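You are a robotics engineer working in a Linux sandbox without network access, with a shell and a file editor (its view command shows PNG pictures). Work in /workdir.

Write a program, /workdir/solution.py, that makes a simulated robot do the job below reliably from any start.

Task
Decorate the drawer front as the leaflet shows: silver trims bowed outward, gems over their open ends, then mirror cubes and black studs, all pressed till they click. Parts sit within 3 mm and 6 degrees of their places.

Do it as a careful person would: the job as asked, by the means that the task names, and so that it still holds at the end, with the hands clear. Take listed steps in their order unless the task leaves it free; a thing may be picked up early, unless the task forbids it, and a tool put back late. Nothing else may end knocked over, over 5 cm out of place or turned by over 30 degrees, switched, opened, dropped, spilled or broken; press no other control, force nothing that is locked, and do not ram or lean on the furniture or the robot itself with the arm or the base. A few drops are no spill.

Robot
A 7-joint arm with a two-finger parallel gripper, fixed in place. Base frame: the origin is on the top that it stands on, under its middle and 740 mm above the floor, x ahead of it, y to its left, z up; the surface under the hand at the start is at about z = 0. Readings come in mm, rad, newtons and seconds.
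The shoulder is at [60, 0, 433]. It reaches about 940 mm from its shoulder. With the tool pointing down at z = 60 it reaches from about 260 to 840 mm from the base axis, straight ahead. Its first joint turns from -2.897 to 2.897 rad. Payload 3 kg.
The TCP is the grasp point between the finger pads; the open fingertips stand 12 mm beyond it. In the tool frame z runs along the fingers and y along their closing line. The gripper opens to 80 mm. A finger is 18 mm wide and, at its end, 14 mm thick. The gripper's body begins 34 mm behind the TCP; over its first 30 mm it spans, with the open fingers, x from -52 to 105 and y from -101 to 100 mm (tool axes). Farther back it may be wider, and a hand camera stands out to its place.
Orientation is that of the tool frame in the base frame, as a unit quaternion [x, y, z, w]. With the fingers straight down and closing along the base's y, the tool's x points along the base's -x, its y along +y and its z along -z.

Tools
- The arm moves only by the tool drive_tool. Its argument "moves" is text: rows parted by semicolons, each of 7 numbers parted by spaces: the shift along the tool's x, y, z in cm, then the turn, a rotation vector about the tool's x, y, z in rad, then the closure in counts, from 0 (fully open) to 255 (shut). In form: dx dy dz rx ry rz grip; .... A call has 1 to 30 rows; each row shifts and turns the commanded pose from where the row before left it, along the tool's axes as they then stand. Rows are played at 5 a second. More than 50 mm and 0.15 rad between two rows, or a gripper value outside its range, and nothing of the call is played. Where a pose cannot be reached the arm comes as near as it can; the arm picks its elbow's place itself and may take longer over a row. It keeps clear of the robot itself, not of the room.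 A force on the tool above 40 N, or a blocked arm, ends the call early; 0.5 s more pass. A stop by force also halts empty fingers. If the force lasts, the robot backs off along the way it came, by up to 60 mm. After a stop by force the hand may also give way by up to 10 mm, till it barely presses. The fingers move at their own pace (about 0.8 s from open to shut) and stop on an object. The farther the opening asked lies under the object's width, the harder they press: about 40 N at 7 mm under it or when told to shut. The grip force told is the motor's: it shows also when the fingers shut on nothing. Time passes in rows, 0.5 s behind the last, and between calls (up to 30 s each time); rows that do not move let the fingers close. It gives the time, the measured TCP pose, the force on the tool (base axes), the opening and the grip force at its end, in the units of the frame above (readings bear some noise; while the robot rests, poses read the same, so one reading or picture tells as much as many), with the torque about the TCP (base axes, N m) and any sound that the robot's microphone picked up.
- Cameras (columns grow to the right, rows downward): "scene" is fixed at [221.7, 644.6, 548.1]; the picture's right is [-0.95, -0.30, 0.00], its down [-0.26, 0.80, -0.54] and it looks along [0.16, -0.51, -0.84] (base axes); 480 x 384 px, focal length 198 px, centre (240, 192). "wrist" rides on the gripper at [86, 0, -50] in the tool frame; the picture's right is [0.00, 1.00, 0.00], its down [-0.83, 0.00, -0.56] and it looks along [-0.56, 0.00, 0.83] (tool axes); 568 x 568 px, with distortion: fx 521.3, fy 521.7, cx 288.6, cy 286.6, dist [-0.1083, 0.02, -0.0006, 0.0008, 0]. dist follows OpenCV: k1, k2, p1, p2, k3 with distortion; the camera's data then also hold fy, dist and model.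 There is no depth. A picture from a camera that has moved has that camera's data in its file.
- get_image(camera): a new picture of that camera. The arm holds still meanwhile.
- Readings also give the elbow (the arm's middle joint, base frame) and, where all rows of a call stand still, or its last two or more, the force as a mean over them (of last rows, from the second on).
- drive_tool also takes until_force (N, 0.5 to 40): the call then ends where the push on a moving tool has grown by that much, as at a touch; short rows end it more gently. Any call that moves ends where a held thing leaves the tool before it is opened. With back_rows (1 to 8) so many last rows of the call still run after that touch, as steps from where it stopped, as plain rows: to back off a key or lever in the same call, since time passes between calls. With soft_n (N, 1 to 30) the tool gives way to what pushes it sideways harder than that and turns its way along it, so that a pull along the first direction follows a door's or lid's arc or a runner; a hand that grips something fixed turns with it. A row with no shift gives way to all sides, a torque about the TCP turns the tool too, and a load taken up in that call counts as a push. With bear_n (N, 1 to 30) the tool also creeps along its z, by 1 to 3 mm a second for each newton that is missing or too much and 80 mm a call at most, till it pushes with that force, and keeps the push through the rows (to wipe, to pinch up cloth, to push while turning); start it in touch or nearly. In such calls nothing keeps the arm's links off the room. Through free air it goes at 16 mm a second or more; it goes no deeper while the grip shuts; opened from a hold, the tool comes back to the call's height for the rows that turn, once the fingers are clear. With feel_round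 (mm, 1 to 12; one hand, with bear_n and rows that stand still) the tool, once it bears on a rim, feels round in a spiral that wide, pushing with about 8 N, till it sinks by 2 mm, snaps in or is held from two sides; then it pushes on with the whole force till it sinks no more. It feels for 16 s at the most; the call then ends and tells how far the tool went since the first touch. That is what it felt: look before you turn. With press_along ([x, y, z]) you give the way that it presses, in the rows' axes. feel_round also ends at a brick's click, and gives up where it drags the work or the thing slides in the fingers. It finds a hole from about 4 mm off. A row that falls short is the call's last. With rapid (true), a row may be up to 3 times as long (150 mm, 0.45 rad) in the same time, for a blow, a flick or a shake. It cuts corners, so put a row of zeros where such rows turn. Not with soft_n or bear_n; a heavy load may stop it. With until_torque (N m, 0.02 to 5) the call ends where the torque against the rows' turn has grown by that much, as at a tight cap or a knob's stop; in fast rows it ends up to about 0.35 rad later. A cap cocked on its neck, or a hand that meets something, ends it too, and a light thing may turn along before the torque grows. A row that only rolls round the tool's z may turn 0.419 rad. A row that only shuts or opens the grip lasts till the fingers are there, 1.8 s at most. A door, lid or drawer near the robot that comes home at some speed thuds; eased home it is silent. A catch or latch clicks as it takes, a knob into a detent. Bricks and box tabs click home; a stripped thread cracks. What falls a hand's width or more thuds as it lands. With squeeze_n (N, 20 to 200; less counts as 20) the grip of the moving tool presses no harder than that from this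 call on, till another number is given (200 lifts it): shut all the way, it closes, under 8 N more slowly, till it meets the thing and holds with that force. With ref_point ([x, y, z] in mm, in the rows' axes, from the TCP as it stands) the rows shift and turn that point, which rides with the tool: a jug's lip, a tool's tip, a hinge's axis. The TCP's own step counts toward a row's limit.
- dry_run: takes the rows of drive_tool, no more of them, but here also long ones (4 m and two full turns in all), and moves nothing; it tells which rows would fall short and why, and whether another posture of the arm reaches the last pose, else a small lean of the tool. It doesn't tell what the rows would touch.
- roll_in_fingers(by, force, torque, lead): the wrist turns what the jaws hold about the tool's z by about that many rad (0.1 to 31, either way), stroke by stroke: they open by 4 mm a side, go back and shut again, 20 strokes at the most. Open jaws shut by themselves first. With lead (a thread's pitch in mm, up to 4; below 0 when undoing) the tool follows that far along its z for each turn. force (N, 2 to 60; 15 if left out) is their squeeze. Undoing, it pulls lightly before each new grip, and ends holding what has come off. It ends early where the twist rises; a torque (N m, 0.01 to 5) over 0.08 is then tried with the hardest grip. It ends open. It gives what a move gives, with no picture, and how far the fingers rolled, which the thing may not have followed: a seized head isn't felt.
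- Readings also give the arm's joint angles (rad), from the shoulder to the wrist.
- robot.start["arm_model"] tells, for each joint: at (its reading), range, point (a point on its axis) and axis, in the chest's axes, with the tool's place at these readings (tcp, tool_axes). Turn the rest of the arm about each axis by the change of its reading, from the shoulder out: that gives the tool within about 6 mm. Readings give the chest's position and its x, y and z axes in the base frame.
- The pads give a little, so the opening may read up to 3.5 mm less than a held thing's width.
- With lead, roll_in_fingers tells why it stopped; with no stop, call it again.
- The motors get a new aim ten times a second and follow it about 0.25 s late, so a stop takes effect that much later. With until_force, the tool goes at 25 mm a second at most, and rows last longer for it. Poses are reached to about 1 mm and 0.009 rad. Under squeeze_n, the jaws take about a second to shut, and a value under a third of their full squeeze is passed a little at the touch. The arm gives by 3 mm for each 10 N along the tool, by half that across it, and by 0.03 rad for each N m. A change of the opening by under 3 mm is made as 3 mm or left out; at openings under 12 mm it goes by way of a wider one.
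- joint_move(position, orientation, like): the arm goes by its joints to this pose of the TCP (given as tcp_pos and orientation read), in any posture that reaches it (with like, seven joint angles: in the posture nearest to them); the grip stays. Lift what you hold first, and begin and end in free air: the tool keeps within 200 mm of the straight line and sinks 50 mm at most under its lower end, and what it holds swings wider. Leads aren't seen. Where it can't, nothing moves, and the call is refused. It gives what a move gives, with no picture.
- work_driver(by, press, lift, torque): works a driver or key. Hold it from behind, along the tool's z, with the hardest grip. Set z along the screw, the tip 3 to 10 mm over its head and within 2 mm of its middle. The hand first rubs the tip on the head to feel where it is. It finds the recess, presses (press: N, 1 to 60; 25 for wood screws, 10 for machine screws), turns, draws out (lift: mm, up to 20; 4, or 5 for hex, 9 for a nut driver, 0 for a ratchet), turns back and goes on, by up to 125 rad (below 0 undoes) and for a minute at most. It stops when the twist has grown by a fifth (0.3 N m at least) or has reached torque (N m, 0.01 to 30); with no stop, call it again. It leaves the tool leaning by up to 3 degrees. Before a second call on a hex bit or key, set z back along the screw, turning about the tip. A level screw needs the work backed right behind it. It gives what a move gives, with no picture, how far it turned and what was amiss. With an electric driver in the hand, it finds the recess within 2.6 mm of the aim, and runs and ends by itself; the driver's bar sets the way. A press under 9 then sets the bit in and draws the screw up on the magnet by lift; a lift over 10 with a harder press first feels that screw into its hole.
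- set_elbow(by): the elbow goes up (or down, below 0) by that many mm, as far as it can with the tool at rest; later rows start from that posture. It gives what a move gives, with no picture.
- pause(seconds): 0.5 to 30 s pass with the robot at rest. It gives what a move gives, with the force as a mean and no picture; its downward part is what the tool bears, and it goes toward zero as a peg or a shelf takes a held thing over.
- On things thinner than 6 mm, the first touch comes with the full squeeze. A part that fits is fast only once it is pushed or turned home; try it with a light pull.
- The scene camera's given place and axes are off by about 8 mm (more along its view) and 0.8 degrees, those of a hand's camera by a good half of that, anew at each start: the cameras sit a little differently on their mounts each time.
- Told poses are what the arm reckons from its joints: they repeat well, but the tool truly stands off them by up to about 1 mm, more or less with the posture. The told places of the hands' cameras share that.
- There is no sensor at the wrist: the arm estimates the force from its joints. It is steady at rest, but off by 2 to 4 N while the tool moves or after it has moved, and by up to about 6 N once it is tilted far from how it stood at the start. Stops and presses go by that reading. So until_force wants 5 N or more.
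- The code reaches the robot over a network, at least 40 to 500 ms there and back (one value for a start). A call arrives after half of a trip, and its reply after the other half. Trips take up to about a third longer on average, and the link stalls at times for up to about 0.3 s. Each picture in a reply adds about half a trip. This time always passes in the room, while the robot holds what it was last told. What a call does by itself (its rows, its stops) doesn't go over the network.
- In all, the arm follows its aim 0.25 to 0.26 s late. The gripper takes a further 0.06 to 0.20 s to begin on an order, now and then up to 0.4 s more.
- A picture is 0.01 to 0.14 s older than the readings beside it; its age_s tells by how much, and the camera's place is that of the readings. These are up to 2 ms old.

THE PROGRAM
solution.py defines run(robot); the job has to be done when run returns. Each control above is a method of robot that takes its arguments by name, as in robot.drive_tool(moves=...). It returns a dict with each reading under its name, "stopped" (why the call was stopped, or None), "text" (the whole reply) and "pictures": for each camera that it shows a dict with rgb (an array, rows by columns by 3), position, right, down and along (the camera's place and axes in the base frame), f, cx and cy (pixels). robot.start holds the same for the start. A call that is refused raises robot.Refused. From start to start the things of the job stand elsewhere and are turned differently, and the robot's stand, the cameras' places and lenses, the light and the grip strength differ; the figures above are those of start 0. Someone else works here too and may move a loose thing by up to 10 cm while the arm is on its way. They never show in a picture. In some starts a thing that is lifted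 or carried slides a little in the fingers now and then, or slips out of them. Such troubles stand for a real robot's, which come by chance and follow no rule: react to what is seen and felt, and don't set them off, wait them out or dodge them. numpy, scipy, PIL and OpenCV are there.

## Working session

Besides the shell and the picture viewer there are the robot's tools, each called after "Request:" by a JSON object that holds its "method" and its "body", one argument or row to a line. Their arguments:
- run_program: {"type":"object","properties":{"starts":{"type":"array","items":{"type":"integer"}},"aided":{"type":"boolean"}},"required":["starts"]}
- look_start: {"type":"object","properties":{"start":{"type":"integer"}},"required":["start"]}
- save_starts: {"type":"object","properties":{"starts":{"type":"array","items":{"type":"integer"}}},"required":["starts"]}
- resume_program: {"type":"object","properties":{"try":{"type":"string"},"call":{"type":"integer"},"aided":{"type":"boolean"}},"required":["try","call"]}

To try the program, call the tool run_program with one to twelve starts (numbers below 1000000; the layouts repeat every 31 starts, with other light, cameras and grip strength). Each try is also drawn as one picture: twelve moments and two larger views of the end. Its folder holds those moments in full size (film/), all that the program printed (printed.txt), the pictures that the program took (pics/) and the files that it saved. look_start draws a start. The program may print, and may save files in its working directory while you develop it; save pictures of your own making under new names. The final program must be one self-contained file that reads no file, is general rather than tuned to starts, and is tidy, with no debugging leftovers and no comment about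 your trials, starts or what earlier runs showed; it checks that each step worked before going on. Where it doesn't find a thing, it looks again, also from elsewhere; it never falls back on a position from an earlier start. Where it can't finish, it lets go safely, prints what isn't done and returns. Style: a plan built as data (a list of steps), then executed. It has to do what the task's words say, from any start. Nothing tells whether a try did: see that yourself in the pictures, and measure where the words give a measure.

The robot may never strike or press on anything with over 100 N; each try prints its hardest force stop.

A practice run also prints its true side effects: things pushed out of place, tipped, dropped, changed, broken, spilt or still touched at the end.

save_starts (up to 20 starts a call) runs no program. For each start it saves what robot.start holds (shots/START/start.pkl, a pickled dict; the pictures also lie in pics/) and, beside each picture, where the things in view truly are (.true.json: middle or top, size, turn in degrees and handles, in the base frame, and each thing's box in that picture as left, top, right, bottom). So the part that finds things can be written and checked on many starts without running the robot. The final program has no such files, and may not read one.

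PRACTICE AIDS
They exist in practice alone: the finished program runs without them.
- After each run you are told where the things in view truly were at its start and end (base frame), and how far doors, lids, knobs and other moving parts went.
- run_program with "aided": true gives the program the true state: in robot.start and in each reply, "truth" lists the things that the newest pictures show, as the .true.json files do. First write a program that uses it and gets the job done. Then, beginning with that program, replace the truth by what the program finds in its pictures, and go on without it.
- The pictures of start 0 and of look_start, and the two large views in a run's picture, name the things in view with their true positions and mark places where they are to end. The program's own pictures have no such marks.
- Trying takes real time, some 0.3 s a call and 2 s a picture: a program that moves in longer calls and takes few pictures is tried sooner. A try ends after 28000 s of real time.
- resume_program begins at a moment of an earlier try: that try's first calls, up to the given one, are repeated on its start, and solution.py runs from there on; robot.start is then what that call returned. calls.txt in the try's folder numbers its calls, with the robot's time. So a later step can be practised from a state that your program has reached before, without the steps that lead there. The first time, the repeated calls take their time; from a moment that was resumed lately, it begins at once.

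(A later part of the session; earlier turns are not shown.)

```bash
cd /workdir && cat src/30_arm.py src/60_plan.py
```

```text
# ---------------------------------------------------------------- moving the arm

OPEN, SHUT = 80.0, 0.0


class Arm:
    """The robot's controls, in terms of poses."""

    def __init__(self, robot, world):
        self.robot, self.world = robot, world
        self.reply = robot.start
        self.aim, self.opening = self.pose, OPEN
        self.load = np.zeros((0, 3))
        self.clicks = 0

    @property
    def pose(self):
        frame = pose(*self.reply["tcp_pos"])
        frame[:3, :3] = Rotation.from_quat(self.reply["orientation"]).as_matrix()
        return frame

    @property
    def joints(self):
        return np.array(self.reply["joint angles"], float)

    @property
    def force(self):
        return np.array(self.reply["ft_force"], float)

    @property
    def width(self):
        return self.reply["grip_width"]

    def call(self, control, **arguments):
        """Use a control, keep its readings and count the clicks that are heard."""
        reply = getattr(self.robot, control)(**arguments)
        if "tcp_pos" in reply:
            self.reply = reply
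        self.clicks += any(line.startswith("heard") and ("snap" in line or "click" in line)
                           for line in reply["text"].splitlines())
        return reply

    def go(self, goal=None, step=40.0, opening=None, still=0, **options):
        """Move in a straight line, so many mm a row, then stand for some rows. False if stopped."""
        goal = self.aim if goal is None else goal
        self.opening = self.opening if opening is None else opening
        shift = goal[:3, 3] - self.aim[:3, 3]
        turn = Rotation.from_matrix(self.aim[:3, :3].T @ goal[:3, :3]).as_rotvec()
        count = int(np.ceil(max(np.linalg.norm(shift) / step, np.linalg.norm(turn) / 0.12) - 1e-6))
        rows = []
        for i in range(count):
            axes = self.aim[:3, :3] @ Rotation.from_rotvec(turn * i / count).as_matrix()
            rows.append([*(shift @ axes / count / 10), *(turn / count)])
        rows += [[0] * 6] * (still if count else max(still, 1))
        grip = int(round(255 * (1 - np.clip(self.opening, SHUT, OPEN) / OPEN)))
        lines = [" ".join(f"{value:.5f}" for value in row) + f" {grip}" for row in rows]
        for first in range(0, len(lines), 30):
            if self.call("drive_tool", moves=";".join(lines[first:first + 30]), **options)["stopped"]:
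                self.aim = self.pose
                return False
        self.aim = goal
        return True

    def open(self, opening):
        """Set the fingers' opening, with the arm at rest."""
        if opening != self.opening:
            self.go(opening=opening)

    def settle(self):
        """Make up for how far the arm stands off its aim."""
        aim = self.aim
        miss = aim[:3, 3] - self.pose[:3, 3]
        if 0.35 < np.linalg.norm(miss[:2]) < 3:
            self.go(shifted(aim, miss * (1, 1, 0)))
            self.aim = aim

    def travel(self, goal, onward=None):
        """Go through free air to the goal, in a posture that also suits the onward pose."""
        relief = self.world.relief()
        joints, cost = self.world.postures(goal)
        if onward is not None:
            others, other_cost = self.world.postures(onward)
            jumps = abs(joints[:, None] - others).max(-1)
            cost = cost + (other_cost + 4 * jumps).min(1, initial=100)
        cost = cost + 0.02 * ((joints - self.joints) ** 2).sum(1)
        for _ in range(6):
            if not np.isfinite(cost).any():
                break
            end = joints[cost.argmin()]
            cost[abs(joints - end).max(1) < 0.25] = np.inf
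            for route in self.routes(end, relief):
                try:
                    for via in route[:-1]:
                        self.swing(Body(via[None]).frames[0], via)
                    self.swing(goal, end)
                    return
                except self.robot.Refused as refusal:
                    note("REFUSED", refusal, self.joints, route)
                    continue
        raise Trouble("the arm finds no way to where it has to go")

    def swing(self, goal, joints):
        self.call("joint_move", position=goal[:3, 3].tolist(), like=joints.tolist(),
                  orientation=Rotation.from_matrix(goal[:3, :3]).as_quat().tolist())
        self.aim = self.pose if self.reply["stopped"] else goal
        if self.reply["stopped"]:
            raise Trouble(f"the arm was stopped on its way: {self.reply['stopped']}")

    def routes(self, end, relief):
        """Lists of postures that lead to the end: low and direct, else by way of raised postures."""
        def hub(joints):
            x, y = Body(joints[None]).frames[0, :2, 3] - SHOULDER[:2]
            return np.array([np.arctan2(y, x), -0.1, 0, 2.3, 0, 0.95, joints[6]])

        for raised in (False, True):
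            stops = [self.joints, hub(self.joints), hub(end), end] if raised else [self.joints, end]
            legs = [self.route(a, b, relief, 3) for a, b in zip(stops, stops[1:])]
            if all(legs):
                yield sum(legs, [])

    def route(self, start, end, relief, depth):
        """Postures that lead from start to end; a way that is not clear is split in the middle."""
        if self.clear(start, end, relief):
            return [end]
        middle = (start + end) / 2
        frames = Body(np.array([start, middle, end])).frames
        level = max(frames[1, 2, 3], frames[[0, 2], 2, 3].mean())
        for rise in (8, 50, 140) if depth else ():
            via = shifted(frames[1], UP * (level + rise - frames[1, 2, 3]))
            joints, strain = self.world.postures(via)
            if len(joints):
                via = joints[(((joints - middle) ** 2).sum(1) + 0.1 * strain).argmin()]
                if abs(via - middle).max() < 0.8 and self.clear(via, via, relief):
                    first = self.route(start, via, relief, depth - 1)
                    second = first and self.route(via, end, relief, depth - 1)
                    if second:
                        return first + second
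        return None

    def clear(self, start, end, relief):
        """Whether the arm and its load stay clear while the joints turn evenly from start to end."""
        body = Body(np.linspace(start, end, 3 + int(abs(end - start).max() / 0.04)))
        points = np.vstack([lattice([-10, 10], [-55, -30, 0, 30, 55], [12]), PALM_POINTS[::2], self.load])
        points = points @ body.frames[:, :3, :3].transpose(0, 2, 1) + body.frames[:, None, :3, 3]
        spare = np.stack([body.own_room() - 6, self.world.room(body) + 2, relief.gap(points, 12).min(1) - 12])
        if (spare < np.minimum(0, spare[:, :1] - 1)).any() or (spare[:, -1] < -6).any():
            return False
        tcp = body.frames[:, :3, 3]
        astray = np.linalg.norm(tcp - np.linspace(tcp[0], tcp[-1], len(tcp)), axis=1).max()
        return astray < 150 and tcp[:, 2].min() > tcp[[0, -1], 2].min() - 35

    def view_poses(self, point, distance, yaws, leans):
        """Hand poses from which the camera looks at the point, the handiest first."""
        relief, found = self.world.relief(), []
        for rank, lean in enumerate(leans):
            for yaw in yaws:
                frame = hand_pose((0, 0, 0), yaw, lean)
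                eye = point - frame[:3, :3] @ CAMERA_AXIS * distance
                frame[:3, 3] = eye - frame[:3, :3] @ CAMERA_PLACE
                joints, strain = self.world.postures(frame)
                if len(joints) and relief.gap(np.linspace(point + 40 * UP, eye, 20), 8).min() > 0:
                    cost = strain + 0.03 * ((joints - self.joints) ** 2).sum(1)
                    found.append((cost.min() + 0.5 * rank, frame))
            if any(cost < 0.5 * rank + 0.8 for cost, _ in found):
                break
        return [frame for _, frame in sorted(found, key=lambda entry: entry[0])]

    def aim_camera(self, point, distance, yaws=range(0, 360, 20), leans=(34, 46, 22, 58, 10, 0)):
        for frame in self.view_poses(np.asarray(point, float), distance, yaws, leans)[:4]:
            try:
                self.travel(frame)
                return True
            except Trouble:
                if self.reply["stopped"]:
                    raise
        return False



# ---------------------------------------------------------------- choosing grasps

LEANS = (0, 10, -10, 20, -20, 30, -26, 40, 50, 60)
HOVER = 62.0


@dataclass(eq=False)
class Transfer:
    part: Part
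    grasp: np.ndarray    # the hand's pose when it takes the part
    opening: float       # of the fingers as they come down
    target: np.ndarray   # the part's pose at the end
    cost: float


def tilt_of(frame):
    return np.degrees(np.arccos(np.clip(abs(frame[2, 2]), 0, 1)))


def grasp_poses(world, part):
    """Ways to take a part with the fingers closing level: (cost, hand pose, opening, rise still allowed)."""
    relief = world.relief()
    for point, yaw in part.kind.grasps:
        turned = part.pose @ pose(yaw=yaw + 90)
        if abs(turned[2, 0]) > 0.2:
            continue
        yaw = yaw_of(turned) - 90
        for lean, slide in itertools.product(LEANS, (0, 2.5, -2.5, 5, -5) if part.kind is not TRIM else (0,)):
            frame = hand_pose(placed(part.pose, point) + placed(pose(yaw=yaw), (slide, 0, 0)), yaw, lean)
            failures = sum(apart(frame, other) < 8 and frame[:3, 0] @ other[:3, 0] > 0.97 for other in world.failed_grasps)
            for spare in (16, 8):
                rise, most = relief.shortfall(frame, part.kind.width + spare), 4 if part.upright() else 8
                if rise <= most:
                    cost = 0.06 * np.hypot(*point[:2]) + 0.15 * abs(slide) + 0.03 * (16 - spare) + 0.05 * rise + 2 * failures
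                    yield cost, shifted(frame, rise * UP), part.kind.width + spare, most - rise
                    break


def plan_transfer(world, part, targets, steepest):
    """The easiest way to carry a part to one of the targets, (cost, pose), or None."""
    after, options, strains = world.changed(part).relief(), [], {}
    for cost, grasp, opening, most in grasp_poses(world, part):
        grip = np.linalg.inv(part.pose) @ grasp
        for extra, target in targets:
            end = target @ grip
            if tilt_of(end) <= steepest and end[2, 2] < 0:
                options.append((cost + extra + (tilt_of(end) / 22) ** 2, grasp, end, opening, most, target))

    def strain(frame):
        key = (*np.round(frame[:3, 3] / 8), *np.round(frame[:3, :3], 2).flat)
        if key not in strains:
            strains[key] = world.strain(frame, shifted(frame, HOVER * UP))
        return strains[key]

    best = None
    for cost, grasp, end, opening, most, target in sorted(options, key=lambda option: option[0]):
        if best and cost >= best.cost:
            break
        if not np.isfinite(strain(grasp)):
            continue
        rise = after.shortfall(end, part.kind.width + 7)
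        if rise > (most if part.upright() else 0):
            continue
        cost += 0.05 * rise + strain(grasp) + strain(end) + 0.002 * abs((yaw_of(end) - yaw_of(grasp) + 180) % 360 - 180)
        if cost < (best.cost if best else np.inf):
            best = Transfer(part, shifted(grasp, rise * UP), opening, target, cost)
    return best


def plan_fitting(world, part, place):
    if not part.upright():
        return None
    return plan_transfer(world, part, [(0, place @ pose(yaw=turn)) for turn in part.kind.turns], 42)


def free_spots(world, part, count=8):
    """Spots on the board with room for the part and the fingers, easy to reach and near it: (cost, point)."""
    spots = placed(world.drawer, lattice(np.arange(-390, 391, 15), np.arange(-75, 166, 15), [BOARD_TOP]))
    spots = spots[world.relief().gap(spots, 58 if part.kind is TRIM else 38) > -1]
    spots = spots[~within(spots[:, 0], spots[:, 1], PLATE, 115)]
    reach = np.linalg.norm(spots[:, :2] - SHOULDER[:2], axis=1)
    costs = np.linalg.norm(spots - part.pose[:3, 3], axis=1) / 400 + np.maximum(0, abs(reach - 480) - 130) / 80
    chosen = []
    for index in np.argsort(costs):
        if all(np.linalg.norm(spots[index] - spot) > 55 for _, spot in chosen):
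            chosen.append((costs[index], spots[index]))
    return chosen[:count]


def stood_up(part):
    """The part's pose on a level top: upright, or tipped a little to the side on which it lies now."""
    if part.upright():
        return pose()
    heading = np.degrees(np.arctan2(part.pose[1, 2], part.pose[0, 2]))
    roll = yaw_of(pose(pitch=-np.degrees(np.arccos(part.pose[2, 2]))) @ pose(yaw=-heading) @ part.pose)
    return lying(part.kind, 8, roll)


def resting_places(world, part):
    rest = stood_up(part)
    return [(cost, pose(*spot, yaw) @ rest) for cost, spot in free_spots(world, part) for yaw in range(0, 360, 30)]


def plan_moving(world, part):
    """A way to stand a part on a free spot of the board, or None."""
    return plan_transfer(world, part, resting_places(world, part), 66)


def can_take(world, part):
    return any(np.isfinite(world.strain(grasp, shifted(grasp, HOVER * UP))) for _, grasp, _, _ in grasp_poses(world, part))


def blockers(world, part):
    """The loose parts without which the hand could take this one."""
    near = [other for other in world.loose if other is not part and apart(other.pose, part.pose) < 130]
    return [other for other in near if can_take(world.changed(other), part)]


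def plan_push(world, part):
    """The hand's poses before and after a push with shut fingers that brings the part into the open, or None."""
    relief, others, points = world.relief(), world.changed(part).relief(), np.vstack(part.solids())
    floor, options = support(world.drawer, part.middle()), []
    for heading, length in itertools.product(range(0, 360, 15), (40, 65)):
        way = pose(yaw=heading)[:3, 0]
        moved = Part(part.kind, shifted(part.pose, length * way))
        if (others.gap(points + np.linspace(10, length, 8)[:, None, None] * way, 2).min() < -2
                or support(world.drawer, moved.middle() + 20 * way) != floor):
            continue
        for turn, lean in itertools.product((0, 90, 180, 270), LEANS[:5]):
            hands = [hand_pose((*(part.middle() - back * way)[:2], floor + 17), heading + turn, lean) for back in range(18, 80, 3)]
            start = next((shifted(hand, -4 * way) for hand in hands if relief.shortfall(hand, SHUT) == 0), None)
            if start is not None:
                path = [shifted(start, along * way) for along in np.linspace(0, length + 6, 5)]
                if relief.shortfall(start, SHUT) == 0 and all(others.shortfall(hand, SHUT) == 0 for hand in path):
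                    cost = apart(start, part.pose) / 10 + length / 50 + abs(lean) / 20 + (turn % 180) / 200
                    options.append((cost, start, path[-1], moved))
    for _, start, end, moved in sorted(options, key=lambda option: option[0])[:60]:
        if np.isfinite(world.strain(start, shifted(start, HOVER * UP), end)) and can_take(world.changed(part, moved), moved):
            return start, end
    return None


def way_out(points):
    """The shortest level shift that brings these points out from under the robot's plate."""
    x, y, _ = points[within(points[:, 0], points[:, 1], PLATE, 10)].T
    if not len(x):
        return np.zeros(3)
    shifts = np.array([(PLATE[1] + 10 - x.min(), 0, 0), (0, PLATE[2] - 10 - y.max(), 0), (0, PLATE[3] + 10 - y.min(), 0)])
    return min(shifts, key=np.linalg.norm)


def next_tap(place, kind, misses):
    """The offset from the place at which the pegs are most likely to be found, after these misses."""
    span = np.arange(-6, 6.1, 0.5)
    offsets = lattice(span, [0] if kind is TRIM else span, [0]) @ place[:3, :3].T
    chance = np.exp(-np.linalg.norm(offsets, axis=1) / 1.1)
    for miss in misses:
        chance *= 1 - 0.97 * np.exp(-(np.linalg.norm((offsets - miss)[:, :2], axis=1) / 1.2) ** 4)
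    return offsets[((np.linalg.norm(offsets[:, None] - offsets, axis=-1) < 1.1) @ chance).argmax()]
```

```bash
cd /workdir && cat src/70_job.py dev/devlib.py build.sh
```

```text
# ---------------------------------------------------------------- the job

@dataclass(frozen=True, eq=False)
class Step:
    name: str
    kind: Kind
    place: np.ndarray           # in the drawer's frame
    aside: tuple = (0, 0, 0)    # how far it keeps off its neighbours until it is just over its peg


def side_name(place):
    x, y = place[:2, 3]
    return " ".join(word for word, used in (("far", y > 0), ("near", y < 0), ("right", x > 0), ("left", x < 0)) if used)


PLAN = ([Step(f"the {side_name(place)} trim", TRIM, place) for place in TRIM_PLACES]
        + [Step(f"the {side_name(place)} gem", GEM, place, (0, 7 * np.sign(place[1, 3]), 0)) for place in GEM_PLACES]
        + [Step(f"the {side_name(place)} cube", CUBE, place, 2.5 * np.sign(place[:3, 3]) * (1, 1, 0))
           for place in INNER_CUBE_PLACES + OUTER_CUBE_PLACES]
        + [Step(f"the {side_name(place)} stud", STUD, place) for place in STUD_PLACES])
SEARCH_AREA = (-540, 540, -190, 195)
ATTEMPTS, TAPS, PUSH = 10, 14, 32


class Job:
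    def __init__(self, robot):
        self.world = World()
        self.arm = Arm(robot, self.world)
        self.mount, self.white = np.eye(4), np.ones(3, np.float32)
        self.held, self.grip = None, None

    # ---- looking

    def picture(self):
        return Picture(self.arm.call("get_image", camera="wrist")["pictures"]["wrist"], self.mount)

    def view(self, point, distance, **choices):
        """A picture of a point from that far, or None if the camera cannot get there."""
        self.arm.open(OPEN)
        return self.picture() if self.arm.aim_camera(point, distance, **choices) else None

    def find_drawer(self):
        """Find the drawer and correct the hand camera's place; gives the pictures taken from high up."""
        pictures = [Picture(data) for data in self.arm.reply["pictures"].values()]
        for bearing in (45, 0, 90, -45, 135, -90, None):
            self.world.drawer = find_board(pictures)
            if self.world.drawer is not None:
                overview = [self.view(placed(self.world.drawer, (x, 40, 10)), 390) for x in (-360, -120, 120, 360)]
                overview = [picture for picture in overview if picture]
                pictures += overview
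                self.world.drawer = find_board(overview or pictures)
                if self.world.drawer is not None and self.measure_drawer():
                    for picture in overview:
                        picture.mount = self.mount
                    return overview
                self.world.drawer = None
            if bearing is not None:
                picture = self.view(placed(pose(*SHOULDER[:2], 0, bearing), (400, 0, 0)), 520)
                pictures += [picture] if picture else []
        raise Trouble("the drawer front was not found")

    def measure_drawer(self):
        """Look at the pegs from several sides and fit the drawer and the camera to them."""
        pictures = []
        for x in (170, 0, -170):
            point = placed(self.world.drawer, (x, 0, 30))
            pictures.append(self.view(point, 210))
            turned = yaw_of(self.arm.pose) + 180 + np.arange(90, 271, 20)
            pictures.append(self.view(point, 210, yaws=turned, leans=(5, 15, 25, 50)))
        pictures = [picture for picture in pictures if picture]
        fit = calibrate(pictures, self.world.drawer) if len(pictures) >= 4 else None
        if fit:
            self.world.drawer, self.mount = fit
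            self.white = white_of(pictures, self.world.drawer)
        note("calibrated", calibrate.info, self.world.drawer[:2, 3], yaw_of(self.world.drawer), self.white)
        return fit is not None

    def shows_whole(self, picture, part):
        points = np.vstack(part.solids())
        steep = picture.eye() - points.mean(0)
        return picture.shows(picture.pixels(points)).all() and steep[2] > 0.8 * np.linalg.norm(steep)

    def study(self, picture, box=SEARCH_AREA, floor=BOARD_TOP):
        """Bring the list of loose parts up to date with a picture; gives its sightings in the box."""
        drawer = self.world.drawer
        xs, ys = np.arange(box[0], box[1] + 1, 5), np.arange(box[2], box[3] + 1, 5)
        rows, columns = np.nonzero(in_view(picture, drawer, xs, ys, floor + 20)[1])
        if not len(rows):
            return []
        box = (xs[columns.min()], xs[columns.max()] + 1, ys[rows.min()], ys[rows.max()] + 1)
        sightings = sight(picture, self.white, drawer, box, LOOKS, floor)
        loose = [part for part in self.world.loose
                 if not (within(*local(drawer, part.middle())[:2], box, -6) and self.shows_whole(picture, part))]
        for part in (sighting.part() for sighting in distinct(sightings)):
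            others = [other for other in loose if not overlap(part, other)]
            if len(others) == len(loose) or self.shows_whole(picture, part):
                loose = others + [part]
        self.world.loose = loose
        return sightings

    def missing(self):
        """Whether fewer parts of some kind are known than the plan needs."""
        known = [part.kind for part in self.world.loose + self.world.fitted]
        return any(known.count(step.kind) < sum(other.kind is step.kind for other in PLAN) for step in PLAN)

    def search(self, around, pictures=(), distance=380):
        """Look over the table, outward from a point, until no part is missing."""
        xs, ys = np.arange(*SEARCH_AREA[:2], 5), np.arange(*SEARCH_AREA[2:], 5)
        x, y = np.meshgrid(xs, ys)
        cells = placed(self.world.drawer, np.stack([x, y, 0 * x + BOARD_TOP], -1))
        unseen = Relief([ROBOT_PLATE]).gap(cells, 25) > 0
        unseen &= ~within(x, y, DRAWER, 30)
        nearness = 1 / (1 + (np.linalg.norm(cells - around, axis=-1) / 250) ** 2)
        pictures = list(pictures)
        while pictures or (self.missing() and unseen.sum() > 20):
            if pictures:
                picture = pictures.pop()
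            else:
                spot = (ndimage.gaussian_filter(unseen * nearness, 14) * unseen).argmax()
                point = cells.reshape(-1, 3)[spot]
                unseen &= np.linalg.norm(cells - point, axis=-1) > 60
                picture = self.view(point, distance)
            if picture:
                self.study(picture)
                shown = picture.from_above(shifted(self.world.drawer, 30 * UP), xs, ys)[1]
                unseen &= ~ndimage.binary_erosion(shown, iterations=7, border_value=1)
        note("search", [(p.kind.name, local(self.world.drawer, p.pose[:3, 3]).round(), p.upright()) for p in self.world.loose])

    def inspect(self, part):
        """Look at a part from close above. Gives it with its exact pose, or None if it is not there."""
        drawer = self.world.drawer
        for _ in range(2):
            middle = part.middle()
            picture = self.view(middle, 190)
            self.world.loose = [other for other in self.world.loose if other is not part]
            if picture is None:
                return None
            x, y, _ = local(drawer, middle)
            sightings = self.study(picture, (x - 75, x + 75, y - 75, y + 75), support(drawer, middle))
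            near = sorted((entry for entry in sightings if np.linalg.norm((entry.part().middle() - middle)[:2]) < 45
                           and entry.look.kind is part.kind), key=lambda entry: -entry.score)
            near = [sharpen(picture, self.white, entry) for entry in near[:3] if entry.score > near[0].score - 0.1]
            if not near:
                return None
            best = max(near, key=lambda entry: entry.score)
            part = best.part()
            if any(overlap(part, other) and other.kind is not part.kind for other in self.world.loose):
                return None
            self.world.loose = [other for other in self.world.loose if not overlap(part, other)] + [part]
            note("inspect", part.kind.name, LOOKS.index(best.look), round(best.score, 2), part.pose[:3, 3], round(yaw_of(best.place), 1))
            if np.linalg.norm((part.middle() - middle)[:2]) < 20:
                break
        return part

    # ---- taking and setting down

    def pick(self, transfer):
        """Take a part and lift it."""
        arm, part, grasp = self.arm, transfer.part, transfer.grasp
        note("pick", part.kind.name, "grasp", grasp[:3, 3], "yaw %.0f" % (yaw_of(grasp) + 180), "z", grasp[:3, 2], "open", transfer.opening, "cost %.2f" % transfer.cost)
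        arm.open(transfer.opening)
        arm.travel(shifted(grasp, HOVER * UP), onward=grasp)
        if not (arm.go(shifted(grasp, 30 * UP), step=16) and arm.go(grasp, step=3, until_force=9)):
            self.world.failed_grasps.append(grasp)
            arm.go(shifted(arm.pose, HOVER * UP), step=16)
            raise Trouble(f"the fingers touched something on the way down to the {part.kind.name}")
        arm.settle()
        arm.open(SHUT)
        brief("shut", arm.reply)
        if abs(arm.width - part.kind.width + 1) > 3.5:
            self.world.failed_grasps.append(grasp)
            arm.open(transfer.opening)
            arm.go(shifted(grasp, HOVER * UP), step=16)
            raise Trouble(f"the fingers did not close on the {part.kind.name} as expected")
        self.held, self.grip = part, np.linalg.inv(arm.pose) @ part.pose
        self.grip[1, 3] = (np.linalg.inv(grasp) @ part.pose)[1, 3]   # the fingers have centred it
        self.world.loose.remove(part)
        arm.load = placed(self.grip, np.vstack(part.kind.solids))
        spy_shut(self)
        out = way_out(np.vstack(part.solids()))
        if out.any():
            arm.go(shifted(grasp, 18 * UP + out), step=8)
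        arm.go(shifted(grasp, HOVER * UP + out), step=16)
        self.check_hold()

    def check_hold(self):
        if abs(self.arm.width - self.held.kind.width + 1) > 4:
            raise Trouble(f"the {self.held.kind.name} slipped out of the fingers")

    def hand_for(self, target):
        """The hand's pose that puts the held part at the target."""
        return target @ np.linalg.inv(self.grip)

    def let_go(self, rise=HOVER):
        """Open the fingers a little and lift them off; gives the part as it was left."""
        arm, part = self.arm, Part(self.held.kind, self.arm.pose @ self.grip)
        arm.open(part.kind.width + 7)
        self.held, arm.load = None, arm.load[:0]
        arm.go(shifted(arm.aim, rise * UP), step=12)
        return part

    def set_down(self, target):
        """Stand the held part on the board."""
        arm, end = self.arm, self.hand_for(target)
        note("set down", target[:3, 3], end[:3, 3], end[:3, 2])
        arm.travel(shifted(end, HOVER * UP), onward=end)
        self.check_hold()
        if arm.go(shifted(end, 22 * UP), step=14) and arm.go(shifted(end, 6 * UP), step=2, until_force=6):
            arm.go(shifted(end, -8 * UP), step=1, until_force=6)
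        brief("touch %.1f" % (arm.pose[2, 3] - end[2, 3]), arm.reply)
        part = self.let_go()
        part.pose = pose(*part.pose[:2, 3], BOARD_TOP, yaw_of(part.pose))
        self.world.loose.append(part)

    def push(self, part, start, end):
        """Slide a part along the table with the shut fingers."""
        arm = self.arm
        note("push", part.kind.name, start[:3, 3], end[:3, 3])
        arm.open(SHUT)
        arm.travel(shifted(start, HOVER * UP), onward=start)
        if arm.go(shifted(start, 30 * UP), step=16) and arm.go(start, step=3, until_force=9):
            arm.go(end, step=3, until_force=12)
            part.pose = shifted(part.pose, 0.85 * (arm.pose - start)[:3, 3])
            arm.go(shifted(arm.pose, 0.1 * (start - end)[:3, 3]), step=3)
        arm.go(shifted(arm.aim, HOVER * UP), step=12)

    def free(self, part):
        """Make a part easier to take: stand it elsewhere, take a neighbour out of the way, or push it."""
        transfer = plan_moving(self.world, part)
        for other in [] if transfer else blockers(self.world, part):
            other = self.inspect(other) if plan_moving(self.world, other) else None
            transfer = other and plan_moving(self.world, other)
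            if transfer:
                break
        if transfer:
            self.pick(transfer)
            self.set_down(transfer.target)
            return
        push = plan_push(self.world, part)
        if push is None:
            raise Trouble(f"the hand finds no way to take the {part.kind.name}")
        self.push(part, *push)

    # ---- fitting

    def press(self, most, free, lowest):
        """Push down in short steps, giving way sideways, till a click, that force or the lowest height."""
        arm, clicks = self.arm, self.arm.clicks
        for _ in range(20):
            push = arm.force - free
            if arm.clicks > clicks or push[2] > most - 2 or arm.pose[2, 3] < lowest:
                break
            move = (*np.clip(0.1 * push[:2], -0.8, 0.8), -np.clip((most - push[2]) / 5, 0.8, 2))
            arm.go(shifted(arm.aim, move), step=0.7, still=2)
            brief("  press %.1f" % (arm.pose[2, 3] - self.ref), arm.reply)
        return arm.clicks > clicks

    def ease_off(self, free):
        """Take the push off without lifting."""
        arm = self.arm
        arm.go(shifted(arm.aim, max(0.0, arm.force[2] - free[2] - 3) / 3.6 * UP), step=3)
        brief("  eased %.1f" % (arm.pose[2, 3] - self.ref), arm.reply)

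    def find_pegs(self, step, home):
        """Tap around the place until the held part sinks over its pegs. Gives the force read in free air."""
        arm, rim, misses = self.arm, home[2, 3] + PEG_TOP - SEAT, []
        aside = self.world.drawer[:3, :3] @ step.aside
        arm.go(shifted(home, 36 * UP + aside), step=9)
        if not arm.go(shifted(home, 15 * UP + aside), step=1.5, until_force=7):
            brief("early %.1f" % (arm.pose[2, 3] - self.ref), arm.reply)
            rim = arm.pose[2, 3]
            if rim > home[2, 3] + 21:
                raise Trouble("something is in the way")
            arm.go(shifted(arm.aim, 3 * UP), step=1.5)
        offset = np.zeros(3)
        for _ in range(TAPS):
            above = shifted(home, offset + (rim + 3 - home[2, 3]) * UP)
            arm.go(above, step=1, until_force=9)
            arm.settle()
            free = arm.force
            arm.go(shifted(arm.aim, -18 * UP), step=0.8, until_force=6)
            brief("tap %s %s" % (offset, arm.pose[:3, 3] - home[:3, 3]), arm.reply)
            for most in (9, 18):
                if arm.pose[2, 3] > rim - 9 and (most == 9 or arm.pose[2, 3] < rim - 1.5):
                    self.press(most, free, rim - 9)
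            if arm.pose[2, 3] < rim - 7:
                return free
            self.check_hold()
            misses.append(arm.pose[:3, 3] - home[:3, 3])
            offset = next_tap(home @ self.grip, self.held.kind, misses)
            arm.go(shifted(arm.aim, (rim + 3 - arm.aim[2, 3]) * UP), step=2)
        raise Trouble("the pegs were not found")

    def insert(self, step, target):
        """Lower the held part over its pegs, press it home and make sure that it sits."""
        arm, home, clicks = self.arm, self.hand_for(target), self.arm.clicks
        self.ref = home[2, 3]
        arm.travel(shifted(home, 50 * UP + self.world.drawer[:3, :3] @ step.aside), onward=home)
        self.check_hold()
        spy_grip(self)
        free = self.find_pegs(step, home)
        if arm.clicks == clicks:
            self.press(PUSH, free, home[2, 3] - 6)
        self.ease_off(free)
        part = self.let_go()
        spy_placed(self, Part(part.kind, target))
        part.pose = target
        if arm.clicks == clicks:
            proud = self.press_on_top(part)
            if arm.clicks == clicks and not (part.kind is TRIM and abs(proud) < 2):
                self.world.loose.append(part)
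                raise Trouble(f"the {part.kind.name} did not click home")
        self.world.fitted.append(part)
        note("RESULT", step.name, "clicked" if arm.clicks > clicks else "seated")

    def press_on_top(self, part):
        """Press a part that sits on its pegs with the shut fingertips. Gives how proud of its seat it stays."""
        arm = self.arm
        top = arm.aim.copy()
        top[:3, 3] = placed(part.pose, (0, 0, part.kind.height))
        top[2, 3] += top[2, 3] - placed(top, finger_points(SHUT))[:, 2].min()
        self.ref = top[2, 3]
        arm.open(SHUT)
        arm.go(shifted(top, 20 * UP), step=12)
        free = arm.force
        arm.go(shifted(top, -4 * UP), step=1, until_force=6)
        brief("top %.1f" % (arm.pose[2, 3] - self.ref), arm.reply)
        self.press(PUSH + 2 if arm.pose[2, 3] < top[2, 3] + 8 else 12, free, top[2, 3] - 3)
        proud = arm.pose[2, 3] - top[2, 3]
        self.ease_off(free)
        arm.go(shifted(top, 45 * UP), step=12)
        return proud

    def choose(self, kind, place):
        """The loose part of this kind that is best taken for this place."""
        for distance in (380, 300):
            if not any(part.kind is kind for part in self.world.loose):
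                self.search(place[:3, 3], distance=distance)
        parts = sorted((part for part in self.world.loose if part.kind is kind), key=lambda part: apart(part.pose, place))
        if not parts:
            raise Trouble(f"no loose {kind.name} was found")
        return next((part for part in parts if plan_fitting(self.world, part, place)), parts[0])

    def attempt(self, step):
        """One go at a step: fit a part, or bring one to where it can be taken better. Whether it is done."""
        place = self.world.drawer @ step.place
        known = self.choose(step.kind, place)
        part = self.inspect(known)
        if part is None:
            self.search(known.middle())
            return False
        transfer = plan_fitting(self.world, part, place)
        if transfer:
            self.pick(transfer)
            self.insert(step, transfer.target)
            return True
        self.free(part)
        return False

    def recover(self):
        """Get the hand clear and empty again, and look for a part that has gone astray."""
        arm = self.arm
        arm.go(shifted(arm.pose, max(0, 110 - arm.pose[2, 3]) * UP), step=10)
        if self.held and abs(arm.width - self.held.kind.width + 1) < 4:
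            self.put_back()
        elif self.held:
            self.held, arm.load = None, arm.load[:0]
            self.search(arm.pose[:3, 3])
            spy_all(self)

    def put_back(self):
        """Stand the held part on a free spot of the board."""
        part = Part(self.held.kind, self.arm.pose @ self.grip)
        ends = [(cost + self.world.strain(self.hand_for(target)), target)
                for cost, target in resting_places(self.world, part)[:48]]
        self.set_down(min(ends, key=lambda entry: entry[0])[1])

    def carry_out(self, step):
        for _ in range(ATTEMPTS):
            try:
                if self.attempt(step):
                    return
            except Trouble as trouble:
                print(f"{step.name}: {trouble}")
                spy_dump(self)
                self.recover()
        raise Trouble(f"{step.name} could not be fitted")


def run(robot):
    job, done = Job(robot), 0
    spy_on(job)
    try:
        job.search(np.zeros(3), job.find_drawer())
        spy_dump(job)
        for step in PLAN:
            note("STEP", step.name, job.arm.reply["t"])
            job.carry_out(step)
            done += 1
    except Trouble as trouble:
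        print(f"Stopped: {trouble}. Not done: {', '.join(step.name for step in PLAN[done:])}.")
    spy_end(job)

import pickle, time
np.set_printoptions(precision=2,suppress=True,linewidth=170)
KINDS={'bowed trim':TRIM,'gem plug':GEM,'mirror cube':CUBE,'black gem stud':STUD}
def truth_drawer(tr):
    for t in tr:
        if t['name']=='drawer front': return pose(*t['centre'][:2],0,t['yaw'])
def truth_part(t):
    k=KINDS[t['name']]; off={TRIM:(7.6,0),GEM:(0,2.9)}.get(k,(0,0))
    return Part(k,pose(*t['centre'][:2],t['foot_top_z'][0],t['yaw'])@pose(*off))
def merge_truth(known,tr):
    for t in tr:
        if t['name'] in KINDS and not any(u['name']==t['name'] and np.hypot(*(np.array(u['centre'])-t['centre'])[:2])<8 for u in known): known.append(t)
def brief(tag,r):
    extra=[l for l in r['text'].split('\n') if not l.split(':')[0] in ('t','tcp_pos','orientation','ft_force','torque','grip_width','grasp_force','joint angles','elbow','chest position','chest axes',"joints allow a turn about the tool's z of",'truth')]
    print(tag,"#%d"%SPY.get("n",0),"t",r["t"],r['tcp_pos'],'F',r['ft_force'],'T',r['torque'],'w',r['grip_width'],r["grasp_force"],[e[:16] for e in extra if not e.startswith("mean") and not e.startswith("stops so")])
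import builtins
_log=None
def print(*a,**k):
    global _log
    if _log is None: _log=open('log.txt','w')
    builtins.print(*a,**k,file=_log,flush=True)
note=print
SPY={'things':[]}
def spy_on(job):
    arm=job.arm; call=arm.call; SPY['n']=0; SPY['things']=list(arm.reply.get('truth') or [])
    SPY['aided']='truth' in arm.reply
    def spy(c,**a):
        w=arm.width; q=arm.joints
        r=call(c,**a); SPY['n']+=1
        if c=='joint_move': print('JM',SPY['n'],r['t'],q.tolist(),np.round(a['like'],3).tolist(),arm.joints.tolist())
        for l in r['text'].splitlines():
            if l.startswith('heard') and 'snap' not in l: print('SOUND call',SPY['n'],c,l)
        if r.get('stopped') and 'as much as was asked' not in r['stopped']: print('STOP call',SPY['n'],c,r['stopped'])
        if job.held is not None and abs(arm.width-w)>0.6 and arm.opening==SHUT: print('WIDTH call',SPY['n'],c,w,'->',arm.width,arm.reply['tcp_pos'])
        for t in r.get('truth') or []:
            if t['name'] in ('leaflet','drawer front','green project board'):
                old=SPY.get(t['name'])
                if old is None or np.abs(np.array(old['centre'])-t['centre']).max()>1.5 or abs(old['yaw']-t['yaw'])>1.5:
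                    if old: print('MOVED call',SPY['n'],c,t['name'],old['centre'],old['yaw'],'->',t['centre'],t['yaw'])
                    SPY[t['name']]=t
        if r.get('truth'): SPY['now']=r['truth']
        return r
    arm.call=spy
def spy_cmp(part):
    c=[t for t in SPY.get('now',[]) if KINDS.get(t['name']) is part.kind]
    if not c: return 'unseen'
    t=min(c,key=lambda t:np.linalg.norm(np.array(t['centre'])-part.middle()))
    q=truth_part(t); per={TRIM:360,GEM:120,CUBE:90,STUD:1e-6}[part.kind]
    return 'd',q.pose[:3,3]-part.pose[:3,3],'dyaw %.1f'%((t['yaw']-yaw_of(part.pose)+per/2)%per-per/2),'tilt',t['tilt']
def spy_pack(job):
    d=dict(job.arm.call("get_image",camera="wrist")["pictures"]["wrist"]); d['rgb']=cv2.imencode('.png',np.asarray(d['rgb']))[1]
    return dict(pic=d,pose=job.arm.pose,w=job.arm.width,cmp=spy_cmp(Part(job.held.kind,job.arm.pose@job.grip)))
def spy_shut(job):
    if SPY['aided']: SPY['shut']=spy_pack(job)
def spy_grip(job):
    if not SPY['aided']: return
    now=spy_pack(job); print('GRIP call',SPY['n'],*now['cmp'])
    pickle.dump(dict(kind=job.held.kind.name,grip=job.grip,mount=job.mount,shut=SPY['shut'],hover=now),open('grip_%03d.pkl'%SPY['n'],'wb'))
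def spy_dump(job):
    w=job.world
    pickle.dump(dict(D=w.drawer,mount=job.mount,white=job.white,q=job.arm.joints,loose=[(p.kind.name,p.pose) for p in w.loose],fitted=[(p.kind.name,p.pose) for p in w.fitted],truth=SPY.get('now')),open('world_%03d.pkl'%SPY['n'],'wb'))
def spy_placed(job,part):
    return
    job.picture(); print('PLACED call',SPY['n'],*spy_cmp(part))
def spy_all(job):
    print('ALL',[(t['name'],t['centre'],t['yaw'],t['tilt']) for t in SPY.get('now',[]) if t['name'] in KINDS])
def spy_end(job):
    print('END',job.arm.reply['t'],'calls',SPY['n'],'fitted',len(job.world.fitted))
#!/bin/bash
cd /workdir; cat src/*.py dev/devlib.py $1 > solution.py; python -c "import solution"
```

```bash
cd /workdir && cat src/40_vision.py src/50_parts.py; cat dev/lib.py dev/layouts.py dev/jm.py dev/rep.sh
```

```text
# ---------------------------------------------------------------- seeing the drawer

class Picture:
    """A picture with its camera's data. `mount` corrects the camera's told place."""

    def __init__(self, data, mount=np.eye(4)):
        self.rgb, self.mount = np.asarray(data["rgb"], np.float32), mount
        self.told = np.eye(4)
        self.told[:3] = np.stack([data[key] for key in ("right", "down", "along", "position")], 1)
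        self.focal = np.array([data["f"], data.get("fy", data["f"])])
        self.centre = np.array([data["cx"], data["cy"]])
        self.distortion = data.get("dist", np.zeros(5))

    def eye(self):
        return (self.told @ self.mount)[:3, 3]

    def pixels(self, points, mount=None):
        """Where points appear; those far out of view are put outside the picture."""
        seen = local(self.told @ (self.mount if mount is None else mount), points)
        x, y = np.moveaxis(seen[..., :2] / np.maximum(seen[..., 2:], 1), -1, 0)
        k1, k2, p1, p2 = self.distortion[:4]
        r2 = x * x + y * y
        radial = 1 + k1 * r2 + k2 * r2 * r2
        bent = np.stack([x * radial + 2 * p1 * x * y + p2 * (r2 + 2 * x * x),
                         y * radial + 2 * p2 * x * y + p1 * (r2 + 2 * y * y)], -1)
        return np.where(seen[..., 2:] > 1, bent * self.focal + self.centre, -1e4)

    def shows(self, pixels):
        """Whether pixels lie in the picture, clear of the corners that the open fingers hide."""
        u, v = np.moveaxis(pixels / self.rgb.shape[1::-1], -1, 0)
        return (abs(u - 0.5) < 0.495) & (abs(v - 0.5) < 0.495) & ((v < 0.75) | (abs(u - 0.5) < 0.27))

    def from_above(self, frame, xs, ys):
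        """The picture redrawn on a grid in the frame's level plane, and which cells it shows."""
        x, y = np.meshgrid(xs, ys)
        pixels = self.pixels(placed(frame, np.stack([x, y, 0 * x], -1))).astype(np.float32)
        image = cv2.remap(self.rgb, pixels, None, cv2.INTER_LINEAR, borderMode=cv2.BORDER_REPLICATE)
        return image, self.shows(pixels)


def find_board(pictures):
    """The drawer's rough pose, from the green around it, or None."""
    step = 6
    xs, ys = np.arange(-500, 1300, step), np.arange(-1000, 1300, step)
    votes, views = 0, 0
    for picture in pictures:
        image, shown = picture.from_above(pose(z=BOARD_TOP + 4), xs, ys)
        red, green, blue = np.moveaxis(image, -1, 0)
        votes = votes + shown * np.where((green > 1.02 * red + 1) & (green > 1.04 * blue + 1), 1.0, -0.4)
        views = views + shown
    evidence = (votes / np.maximum(views, 1)).astype(np.float32)
    span = np.arange(-540, 541, step)
    grid = np.stack([*np.meshgrid(span, span), np.zeros((len(span),) * 2)], -1)

    def match(yaw):
        x, y, _ = np.moveaxis(local(pose(yaw=yaw), grid), -1, 0)
        felt = within(x, y, BOARD, -6) & ~within(x, y, DRAWER)
        pattern = np.where(felt, 1, -1.0 * within(x, y, BOARD, 50)) / felt.sum()
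        _, score, _, (column, row) = cv2.minMaxLoc(cv2.matchTemplate(evidence, pattern.astype(np.float32), cv2.TM_CCORR))
        return score, yaw, xs[column] - span[0], ys[row] - span[0]

    rough = max(map(match, range(0, 360, 4)))[1]
    score, yaw, x, y = max(map(match, rough + np.arange(-3, 3.1, 0.5)))
    find_board.score = score
    return pose(x, y, 0, yaw) if score > 0.45 else None


def woodiness(picture):
    """High where the picture is orange, near zero where it is white, grey or black."""
    brightness = picture.rgb.sum(-1)
    white = np.median(picture.rgb[brightness >= np.percentile(brightness, 75)], 0)
    red, _, blue = np.moveaxis(picture.rgb / white, -1, 0)
    return cv2.GaussianBlur(red - blue, (0, 0), 0.7)


def peg_offset(picture, wood, pegs, reach):
    """How many pixels from their expected places the pegs appear."""
    pattern = np.zeros(wood.shape, np.float32)
    for peg in pegs:
        cv2.fillConvexPoly(pattern, cv2.convexHull(picture.pixels(peg).round().astype(np.int32)), 1)
    pattern -= cv2.GaussianBlur(pattern, (0, 0), 8)
    scores = cv2.matchTemplate(np.pad(wood, reach), pattern, cv2.TM_CCORR)
    return np.array(cv2.minMaxLoc(scores)[3]) - reach


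def outline_edges(picture, image, solid, reach, offset=0, least=0.02):
    """Points on a convex solid's outline, their outward normals and where the image drops there."""
    corners = picture.pixels(solid) + offset
    first = cv2.convexHull(corners.astype(np.float32), returnPoints=False)[:, 0]
    second = np.roll(first, -1)
    sides = corners[second] - corners[first]
    lengths = np.linalg.norm(sides, axis=1)
    ends = np.r_[0, np.cumsum(lengths)]
    walk = np.arange(0, ends[-1], 3.0)
    side = np.searchsorted(ends, walk, "right") - 1
    share = ((walk - ends[side]) / lengths[side])[:, None]
    points = solid[first[side]] * (1 - share) + solid[second[side]] * share
    expected = corners[first[side]] + share * sides[side]
    normals = sides[side][:, ::-1] * [1, -1] / lengths[side, None]
    normals *= np.sign(dot(normals, expected - corners.mean(0)))[:, None]
    steps = np.arange(-reach, reach + 0.1, 0.5)
    probes = expected[:, None] + steps[:, None] * normals[:, None]
    drop = -2 * np.gradient(ndimage.map_coordinates(image, [probes[..., 1], probes[..., 0]], order=1), axis=1)
    best = np.clip(drop.argmax(1), 1, len(steps) - 2)
    before, peak, after = (drop[np.arange(len(best)), best + i] for i in (-1, 0, 1))
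    fine = steps[best] + 0.5 * np.clip((before - after) / (2 * (before - 2 * peak + after) - 1e-9), -1, 1)
    return tuple(values[peak > least] for values in (points, normals, expected + fine[:, None] * normals))


def small_motion(values):
    """A pose from a shift in mm and a rotation vector in hundredths of a rad."""
    motion = pose(*values[:3])
    motion[:3, :3] = Rotation.from_rotvec(np.asarray(values[3:]) / 100).as_matrix()
    return motion


def calibrate(pictures, drawer):
    """The drawer's pose and the camera's mount that best explain the pegs' outlines, or None."""
    woods = [woodiness(picture) for picture in pictures]
    values = np.zeros(9)

    def unpack(values):
        return drawer @ pose(values[0], values[1], 0, values[2]), small_motion(values[3:])

    for reach in (5, 5, 3, 2.5):
        frame, mount = unpack(values)
        edges = []
        for picture, wood in zip(pictures, woods):
            picture.mount = mount
            pegs = [placed(frame, peg) for peg in WOODEN_PEGS]
            pegs = [peg for peg in pegs if picture.shows(picture.pixels(peg)).all()]
            offset = peg_offset(picture, wood, pegs, 50) if reach > 3 else 0
            for peg in pegs:
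                points, normals, seen = outline_edges(picture, wood, peg, reach, offset)
                edges.append((picture, local(frame, points), normals, seen))

        def misses(values):
            frame, mount = unpack(values)
            return np.concatenate([dot(picture.pixels(placed(frame, points), mount) - seen, normals)
                                   for picture, points, normals, seen in edges] + [0.3 * values])

        if sum(len(points) for _, points, _, _ in edges) < 60 * len(pictures):
            return None
        fit = optimize.least_squares(misses, values, loss="soft_l1", f_scale=0.7, max_nfev=20)
        values = fit.x
    calibrate.info = values, np.median(abs(fit.fun)), len(fit.fun)
    return unpack(values) if np.median(abs(fit.fun)) < 1.0 else None


# ---------------------------------------------------------------- seeing the loose parts

SILVERY, BLACK = 0, 1


def white_of(pictures, drawer):
    """The colour that the camera gives to the white drawer."""
    colours = []
    for picture in pictures:
        image, shown = picture.from_above(shifted(drawer, SEAT * UP), np.arange(-220, 220, 2), np.arange(-75, 75, 2))
        colours.append(np.median(image[shown], 0))
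    white = np.median(colours, 0)
    return (white / white.mean()).astype(np.float32)


def edge_directions(image, floor):
    """Edges as a strength that levels off at 1, times the cosine and sine of twice their direction."""
    image = image.reshape(*image.shape[:2], -1)
    dy, dx = np.gradient(image, axis=(0, 1))
    strength = (dx * dx + dy * dy).sum(-1) + floor ** 2
    return (dx * dx - dy * dy).sum(-1) / strength, 2 * (dx * dy).sum(-1) / strength


def cues(image, step):
    """For each cell: how silvery it is, how black it is, and its edge directions."""
    logs = cv2.GaussianBlur(np.log(image + 8), (0, 0), 0.7)
    red, green, blue = np.moveaxis(logs, -1, 0)
    plain = np.clip(1.15 - (green - blue + 0.6 * np.maximum(green - red, 0)) / 0.26, 0, 1)
    around = cv2.medianBlur(np.clip(45 * (red + green) / 2, 0, 255).astype(np.uint8), int(25 / step) * 2 + 1) / 45
    black = np.clip((around - (red + green) / 2 - 0.15) / 0.45, 0, 1)
    shades = np.stack([logs.mean(-1), 1.5 * (green - red), 1.5 * (green - blue)], -1)
    return np.stack([plain * (1 - black), black * (0.3 + 0.7 * plain), *edge_directions(shades, 0.075)], -1).astype(np.float32)


@dataclass(frozen=True, eq=False)
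class Look:
    """How a part looks from above while it rests in a certain way."""

    kind: Kind
    rest: np.ndarray   # its pose on a level top
    level: float       # the height of its outline
    period: int        # the turn after which it looks the same
    cue: int
    least: float       # the score from which it counts as seen

    @functools.cache
    def pattern(self, yaw, step, eye=(0, 0, 1e6)):
        """Weights for the cues, which give 1 for a perfect match; the eye is in the frame of its place."""
        solids = [placed(pose(yaw=yaw) @ self.rest, solid) for solid in self.kind.solids]
        if self.cue == SILVERY and self.rest[2, 2] == 1:   # upright sides only mirror what is around them
            solids = [solid[solid[:, 2] > self.level - 2] for solid in solids]
        solids = [(eye + (solid - eye) * (self.level - eye[2]) / (solid[:, 2:] - eye[2]))[:, :2] for solid in solids]
        half, fine = int(self.radius() / step) + int(9 / step), 4
        mask = np.zeros(((2 * half + 1) * fine,) * 2, np.float32)
        for solid in solids:
            corners = ((solid / step + half + 0.5) * fine - 0.5) * 16
            cv2.fillConvexPoly(mask, cv2.convexHull(corners.round().astype(np.int32)), 1, shift=4)
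        outside = cv2.distanceTransform(np.uint8(mask == 0), cv2.DIST_L2, 5) * step / fine
        if self.kind is CUBE:
            mask *= cv2.distanceTransform(np.uint8(mask), cv2.DIST_L2, 5) * step / fine < 1.7
        mask, band = (cv2.resize(np.float32(layer), None, fx=1 / fine, fy=1 / fine, interpolation=cv2.INTER_AREA)
                      for layer in (mask, (outside > 0) & (outside < 4)))
        edges = np.stack(edge_directions(cv2.GaussianBlur(mask, (0, 0), 0.6), 1.0), -1)
        weights = np.zeros((*mask.shape, 4), np.float32)
        weights[..., self.cue] = 0.5 * (mask / mask.sum() - band / band.sum())
        weights[..., 2:] = 0.5 * edges / np.linalg.norm(edges, axis=-1).sum()
        return weights

    def radius(self):
        return np.linalg.norm(placed(self.rest, np.vstack(self.kind.solids))[:, :2], axis=1).max()


def lying(kind, tilt, roll):
    """The pose of a part that has fallen over toward its x, centred and resting on the top."""
    rest = pose(pitch=tilt) @ pose(yaw=roll) @ pose(z=-kind.height / 2)
    return shifted(rest, -UP * placed(rest, np.vstack(kind.solids))[:, 2].min())


LOOKS = [Look(TRIM, pose(), 24, 360, SILVERY, 0.42), Look(GEM, pose(), 25.5, 120, SILVERY, 0.45),
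         Look(CUBE, pose(), 24.5, 90, SILVERY, 0.48), Look(STUD, pose(), 10, 1, BLACK, 0.45),
         Look(GEM, lying(GEM, 84, -90), 16, 360, SILVERY, 0.38), Look(GEM, lying(GEM, 71, 90), 19, 360, SILVERY, 0.38)]


@dataclass(eq=False)
class Sighting:
    score: float
    look: Look
    place: np.ndarray   # level, on the top that the part rests on

    def part(self):
        return Part(self.look.kind, self.place @ self.look.rest)


def support(drawer, point):
    """The height of the top under this point."""
    x, y, _ = local(drawer, point)
    return SEAT if within(x, y, DRAWER) else BOARD_TOP if within(x, y, BOARD) else 0.0


def in_view(picture, drawer, xs, ys, height):
    """The picture from above in the drawer's frame, and the cells in which loose parts can show."""
    frame = shifted(drawer, height * UP)
    image, shown = picture.from_above(frame, xs, ys)
    x, y = np.meshgrid(xs, ys)
    cells, eye = placed(frame, np.stack([x, y, 0 * x], -1)), picture.eye()
    for level in ROBOT_PLATE[[0, -1], 2]:
        crossing = cells + (eye - cells) * (level - height) / (eye[2] - height)
        shown &= ~within(crossing[..., 0], crossing[..., 1], PLATE, 4)
    return image, shown & ~within(x, y, DRAWER, 4) & (y < 215)


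def sight(picture, white, drawer, box, looks, floor=BOARD_TOP):
    """The parts that a picture shows with their middles in this box of the drawer's frame, best first."""
    step, found = 1.25, []
    for look in looks:
        half = len(look.pattern(0, step)) // 2
        xs, ys = (np.arange(low - half * step, high + half * step, step) for low, high in (box[:2], box[2:]))
        image, shown = in_view(picture, drawer, xs, ys, floor + look.level)
        field = cues(image / white, step) * shown[..., None]
        yaws = range(0, look.period, 4 if look.kind is TRIM else 10)
        scores = np.stack([cv2.matchTemplate(field, look.pattern(yaw, step), cv2.TM_CCORR) for yaw in yaws])
        best = scores.max(0)
        for row, column in np.argwhere((best > look.least) & (best == ndimage.maximum_filter(best, 11))):
            point, eye = placed(drawer, (xs[column + half], ys[row + half], floor + look.level)), picture.eye()
            top = support(drawer, point)
            point += (point - eye) * (top - floor) / (point[2] - eye[2])
            place = pose(*point[:2], top, yaw_of(drawer) + yaws[scores[:, row, column].argmax()])
            found.append(Sighting(best[row, column], look, place))
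    return found


def overlap(a, b):
    """Whether two parts would stand in each other."""
    middles = [np.array([solid.mean(0)[:2] for solid in part.solids()]) for part in (a, b)]
    return np.linalg.norm(middles[0][:, None] - middles[1], axis=-1).min() < 17


def distinct(sightings):
    kept = []
    for sighting in sorted(sightings, key=lambda entry: -entry.score):
        if not any(overlap(sighting.part(), other.part()) for other in kept):
            kept.append(sighting)
    return kept


def sharpen(picture, white, sighting):
    """The same sighting, fitted to a fraction of a millimetre."""
    step, look = 0.4, sighting.look
    pattern = look.pattern(0, step, tuple(local(sighting.place, picture.eye())))
    half = len(pattern) // 2
    span = np.arange(-half - 60, half + 61) * step
    image, shown = picture.from_above(shifted(sighting.place, look.level * UP), span, span)
    field = cues(image / white, step) * shown[..., None]

    def misfit(values):
        warp = cv2.getRotationMatrix2D((half, half), -values[2], 1)
        warp[:, 2] += 60 + values[:2] / step
        window = cv2.warpAffine(field, warp, pattern.shape[:2], flags=cv2.INTER_LINEAR | cv2.WARP_INVERSE_MAP)
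        return -float((window * pattern).sum())

    turn = 0 if look.period == 1 else 60 / look.radius()
    simplex = [[-0.5, -0.5, -turn / 2], [1, 0, 0], [0, 1, 0], [0, 0, turn]]
    fit = optimize.minimize(misfit, np.zeros(3), method="Nelder-Mead",
                            options={"initial_simplex": simplex, "xatol": 0.03, "fatol": 1e-4})
    return Sighting(-fit.fun, look, sighting.place @ pose(*fit.x[:2], 0, fit.x[2]))

import glob,sys
sys.path.insert(0,'/workdir/dev')
_src=''.join(open(f).read() for f in sorted(glob.glob('/workdir/src/*.py')))
open('/tmp/_all.py','w').write(_src)
exec(compile(_src,'/tmp/_all.py','exec'))
exec(open('/workdir/dev/devlib.py').read().split('import builtins')[0])
import data
import json
def layout(s):
    if s in data.sets():
        known=data.get(s)['known']; D=None
    else: known=[]
    D=None
    for f in sorted(glob.glob(f'/workdir/shots/{s}/pics/*.true.json')):
        tr=json.load(open(f))['things']; merge_truth(known,tr)
        if truth_drawer(tr) is not None: D=truth_drawer(tr)
        for t in tr:
            if D is None and t['name']=='green project board': D=pose(*t['centre'][:2],0,t['yaw'])@pose(0,-45)
    w=World(); w.drawer=D
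    for t in known:
        if t['name'] not in KINDS: continue
        if t['tilt']<3: w.loose.append(truth_part(t))
        else:
            L=LOOKS[4 if t['tilt']>78 else 5]
            w.loose.append(Part(GEM,pose(*t['centre'][:2],0,t['yaw']-80)@L.rest))
    return w
import re
def moves(run):
    out={}
    for l in open(run+'/log.txt'):
        if l.startswith('JM'):
            n=int(l.split()[1]); out[n]=[np.array(eval(x)) for x in re.findall(r'\[.*?\]',l)]
    return out
def world(run,n=9999):
    f=[f for f in sorted(glob.glob(run+'/world_*.pkl')) if int(f[-7:-4])<=n][-1]
    d=pickle.load(open(f,'rb')); K={k.name:k for k in (TRIM,GEM,CUBE,STUD)}
    w=World(); w.drawer=d['D']; w.loose=[Part(K[k],p) for k,p in d['loose']]; w.fitted=[Part(K[k],p) for k,p in d['fitted']]
    return w,d
#!/bin/bash
# short report of runs
for d in "$@"; do echo "== $d $(grep -E '^END' $d/log.txt) | refused $(grep -c ^REFUSED $d/log.txt) | taps $(awk '/^tap/{n++} /^RESULT/{printf "%d%s ", n, substr($NF,1,1); n=0}' $d/log.txt)"
grep -E "^(SOUND|STOP|WIDTH|MOVED|Stopped|the |early|NOTE)" $d/log.txt | sed 's/; the commanded pose.*//; s/(the readings.*//' | cut -c1-${W:-150} | uniq | head -${N:-8}; grep -v "^$" $d/printed.txt | tail -3 | cut -c1-200; done
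```

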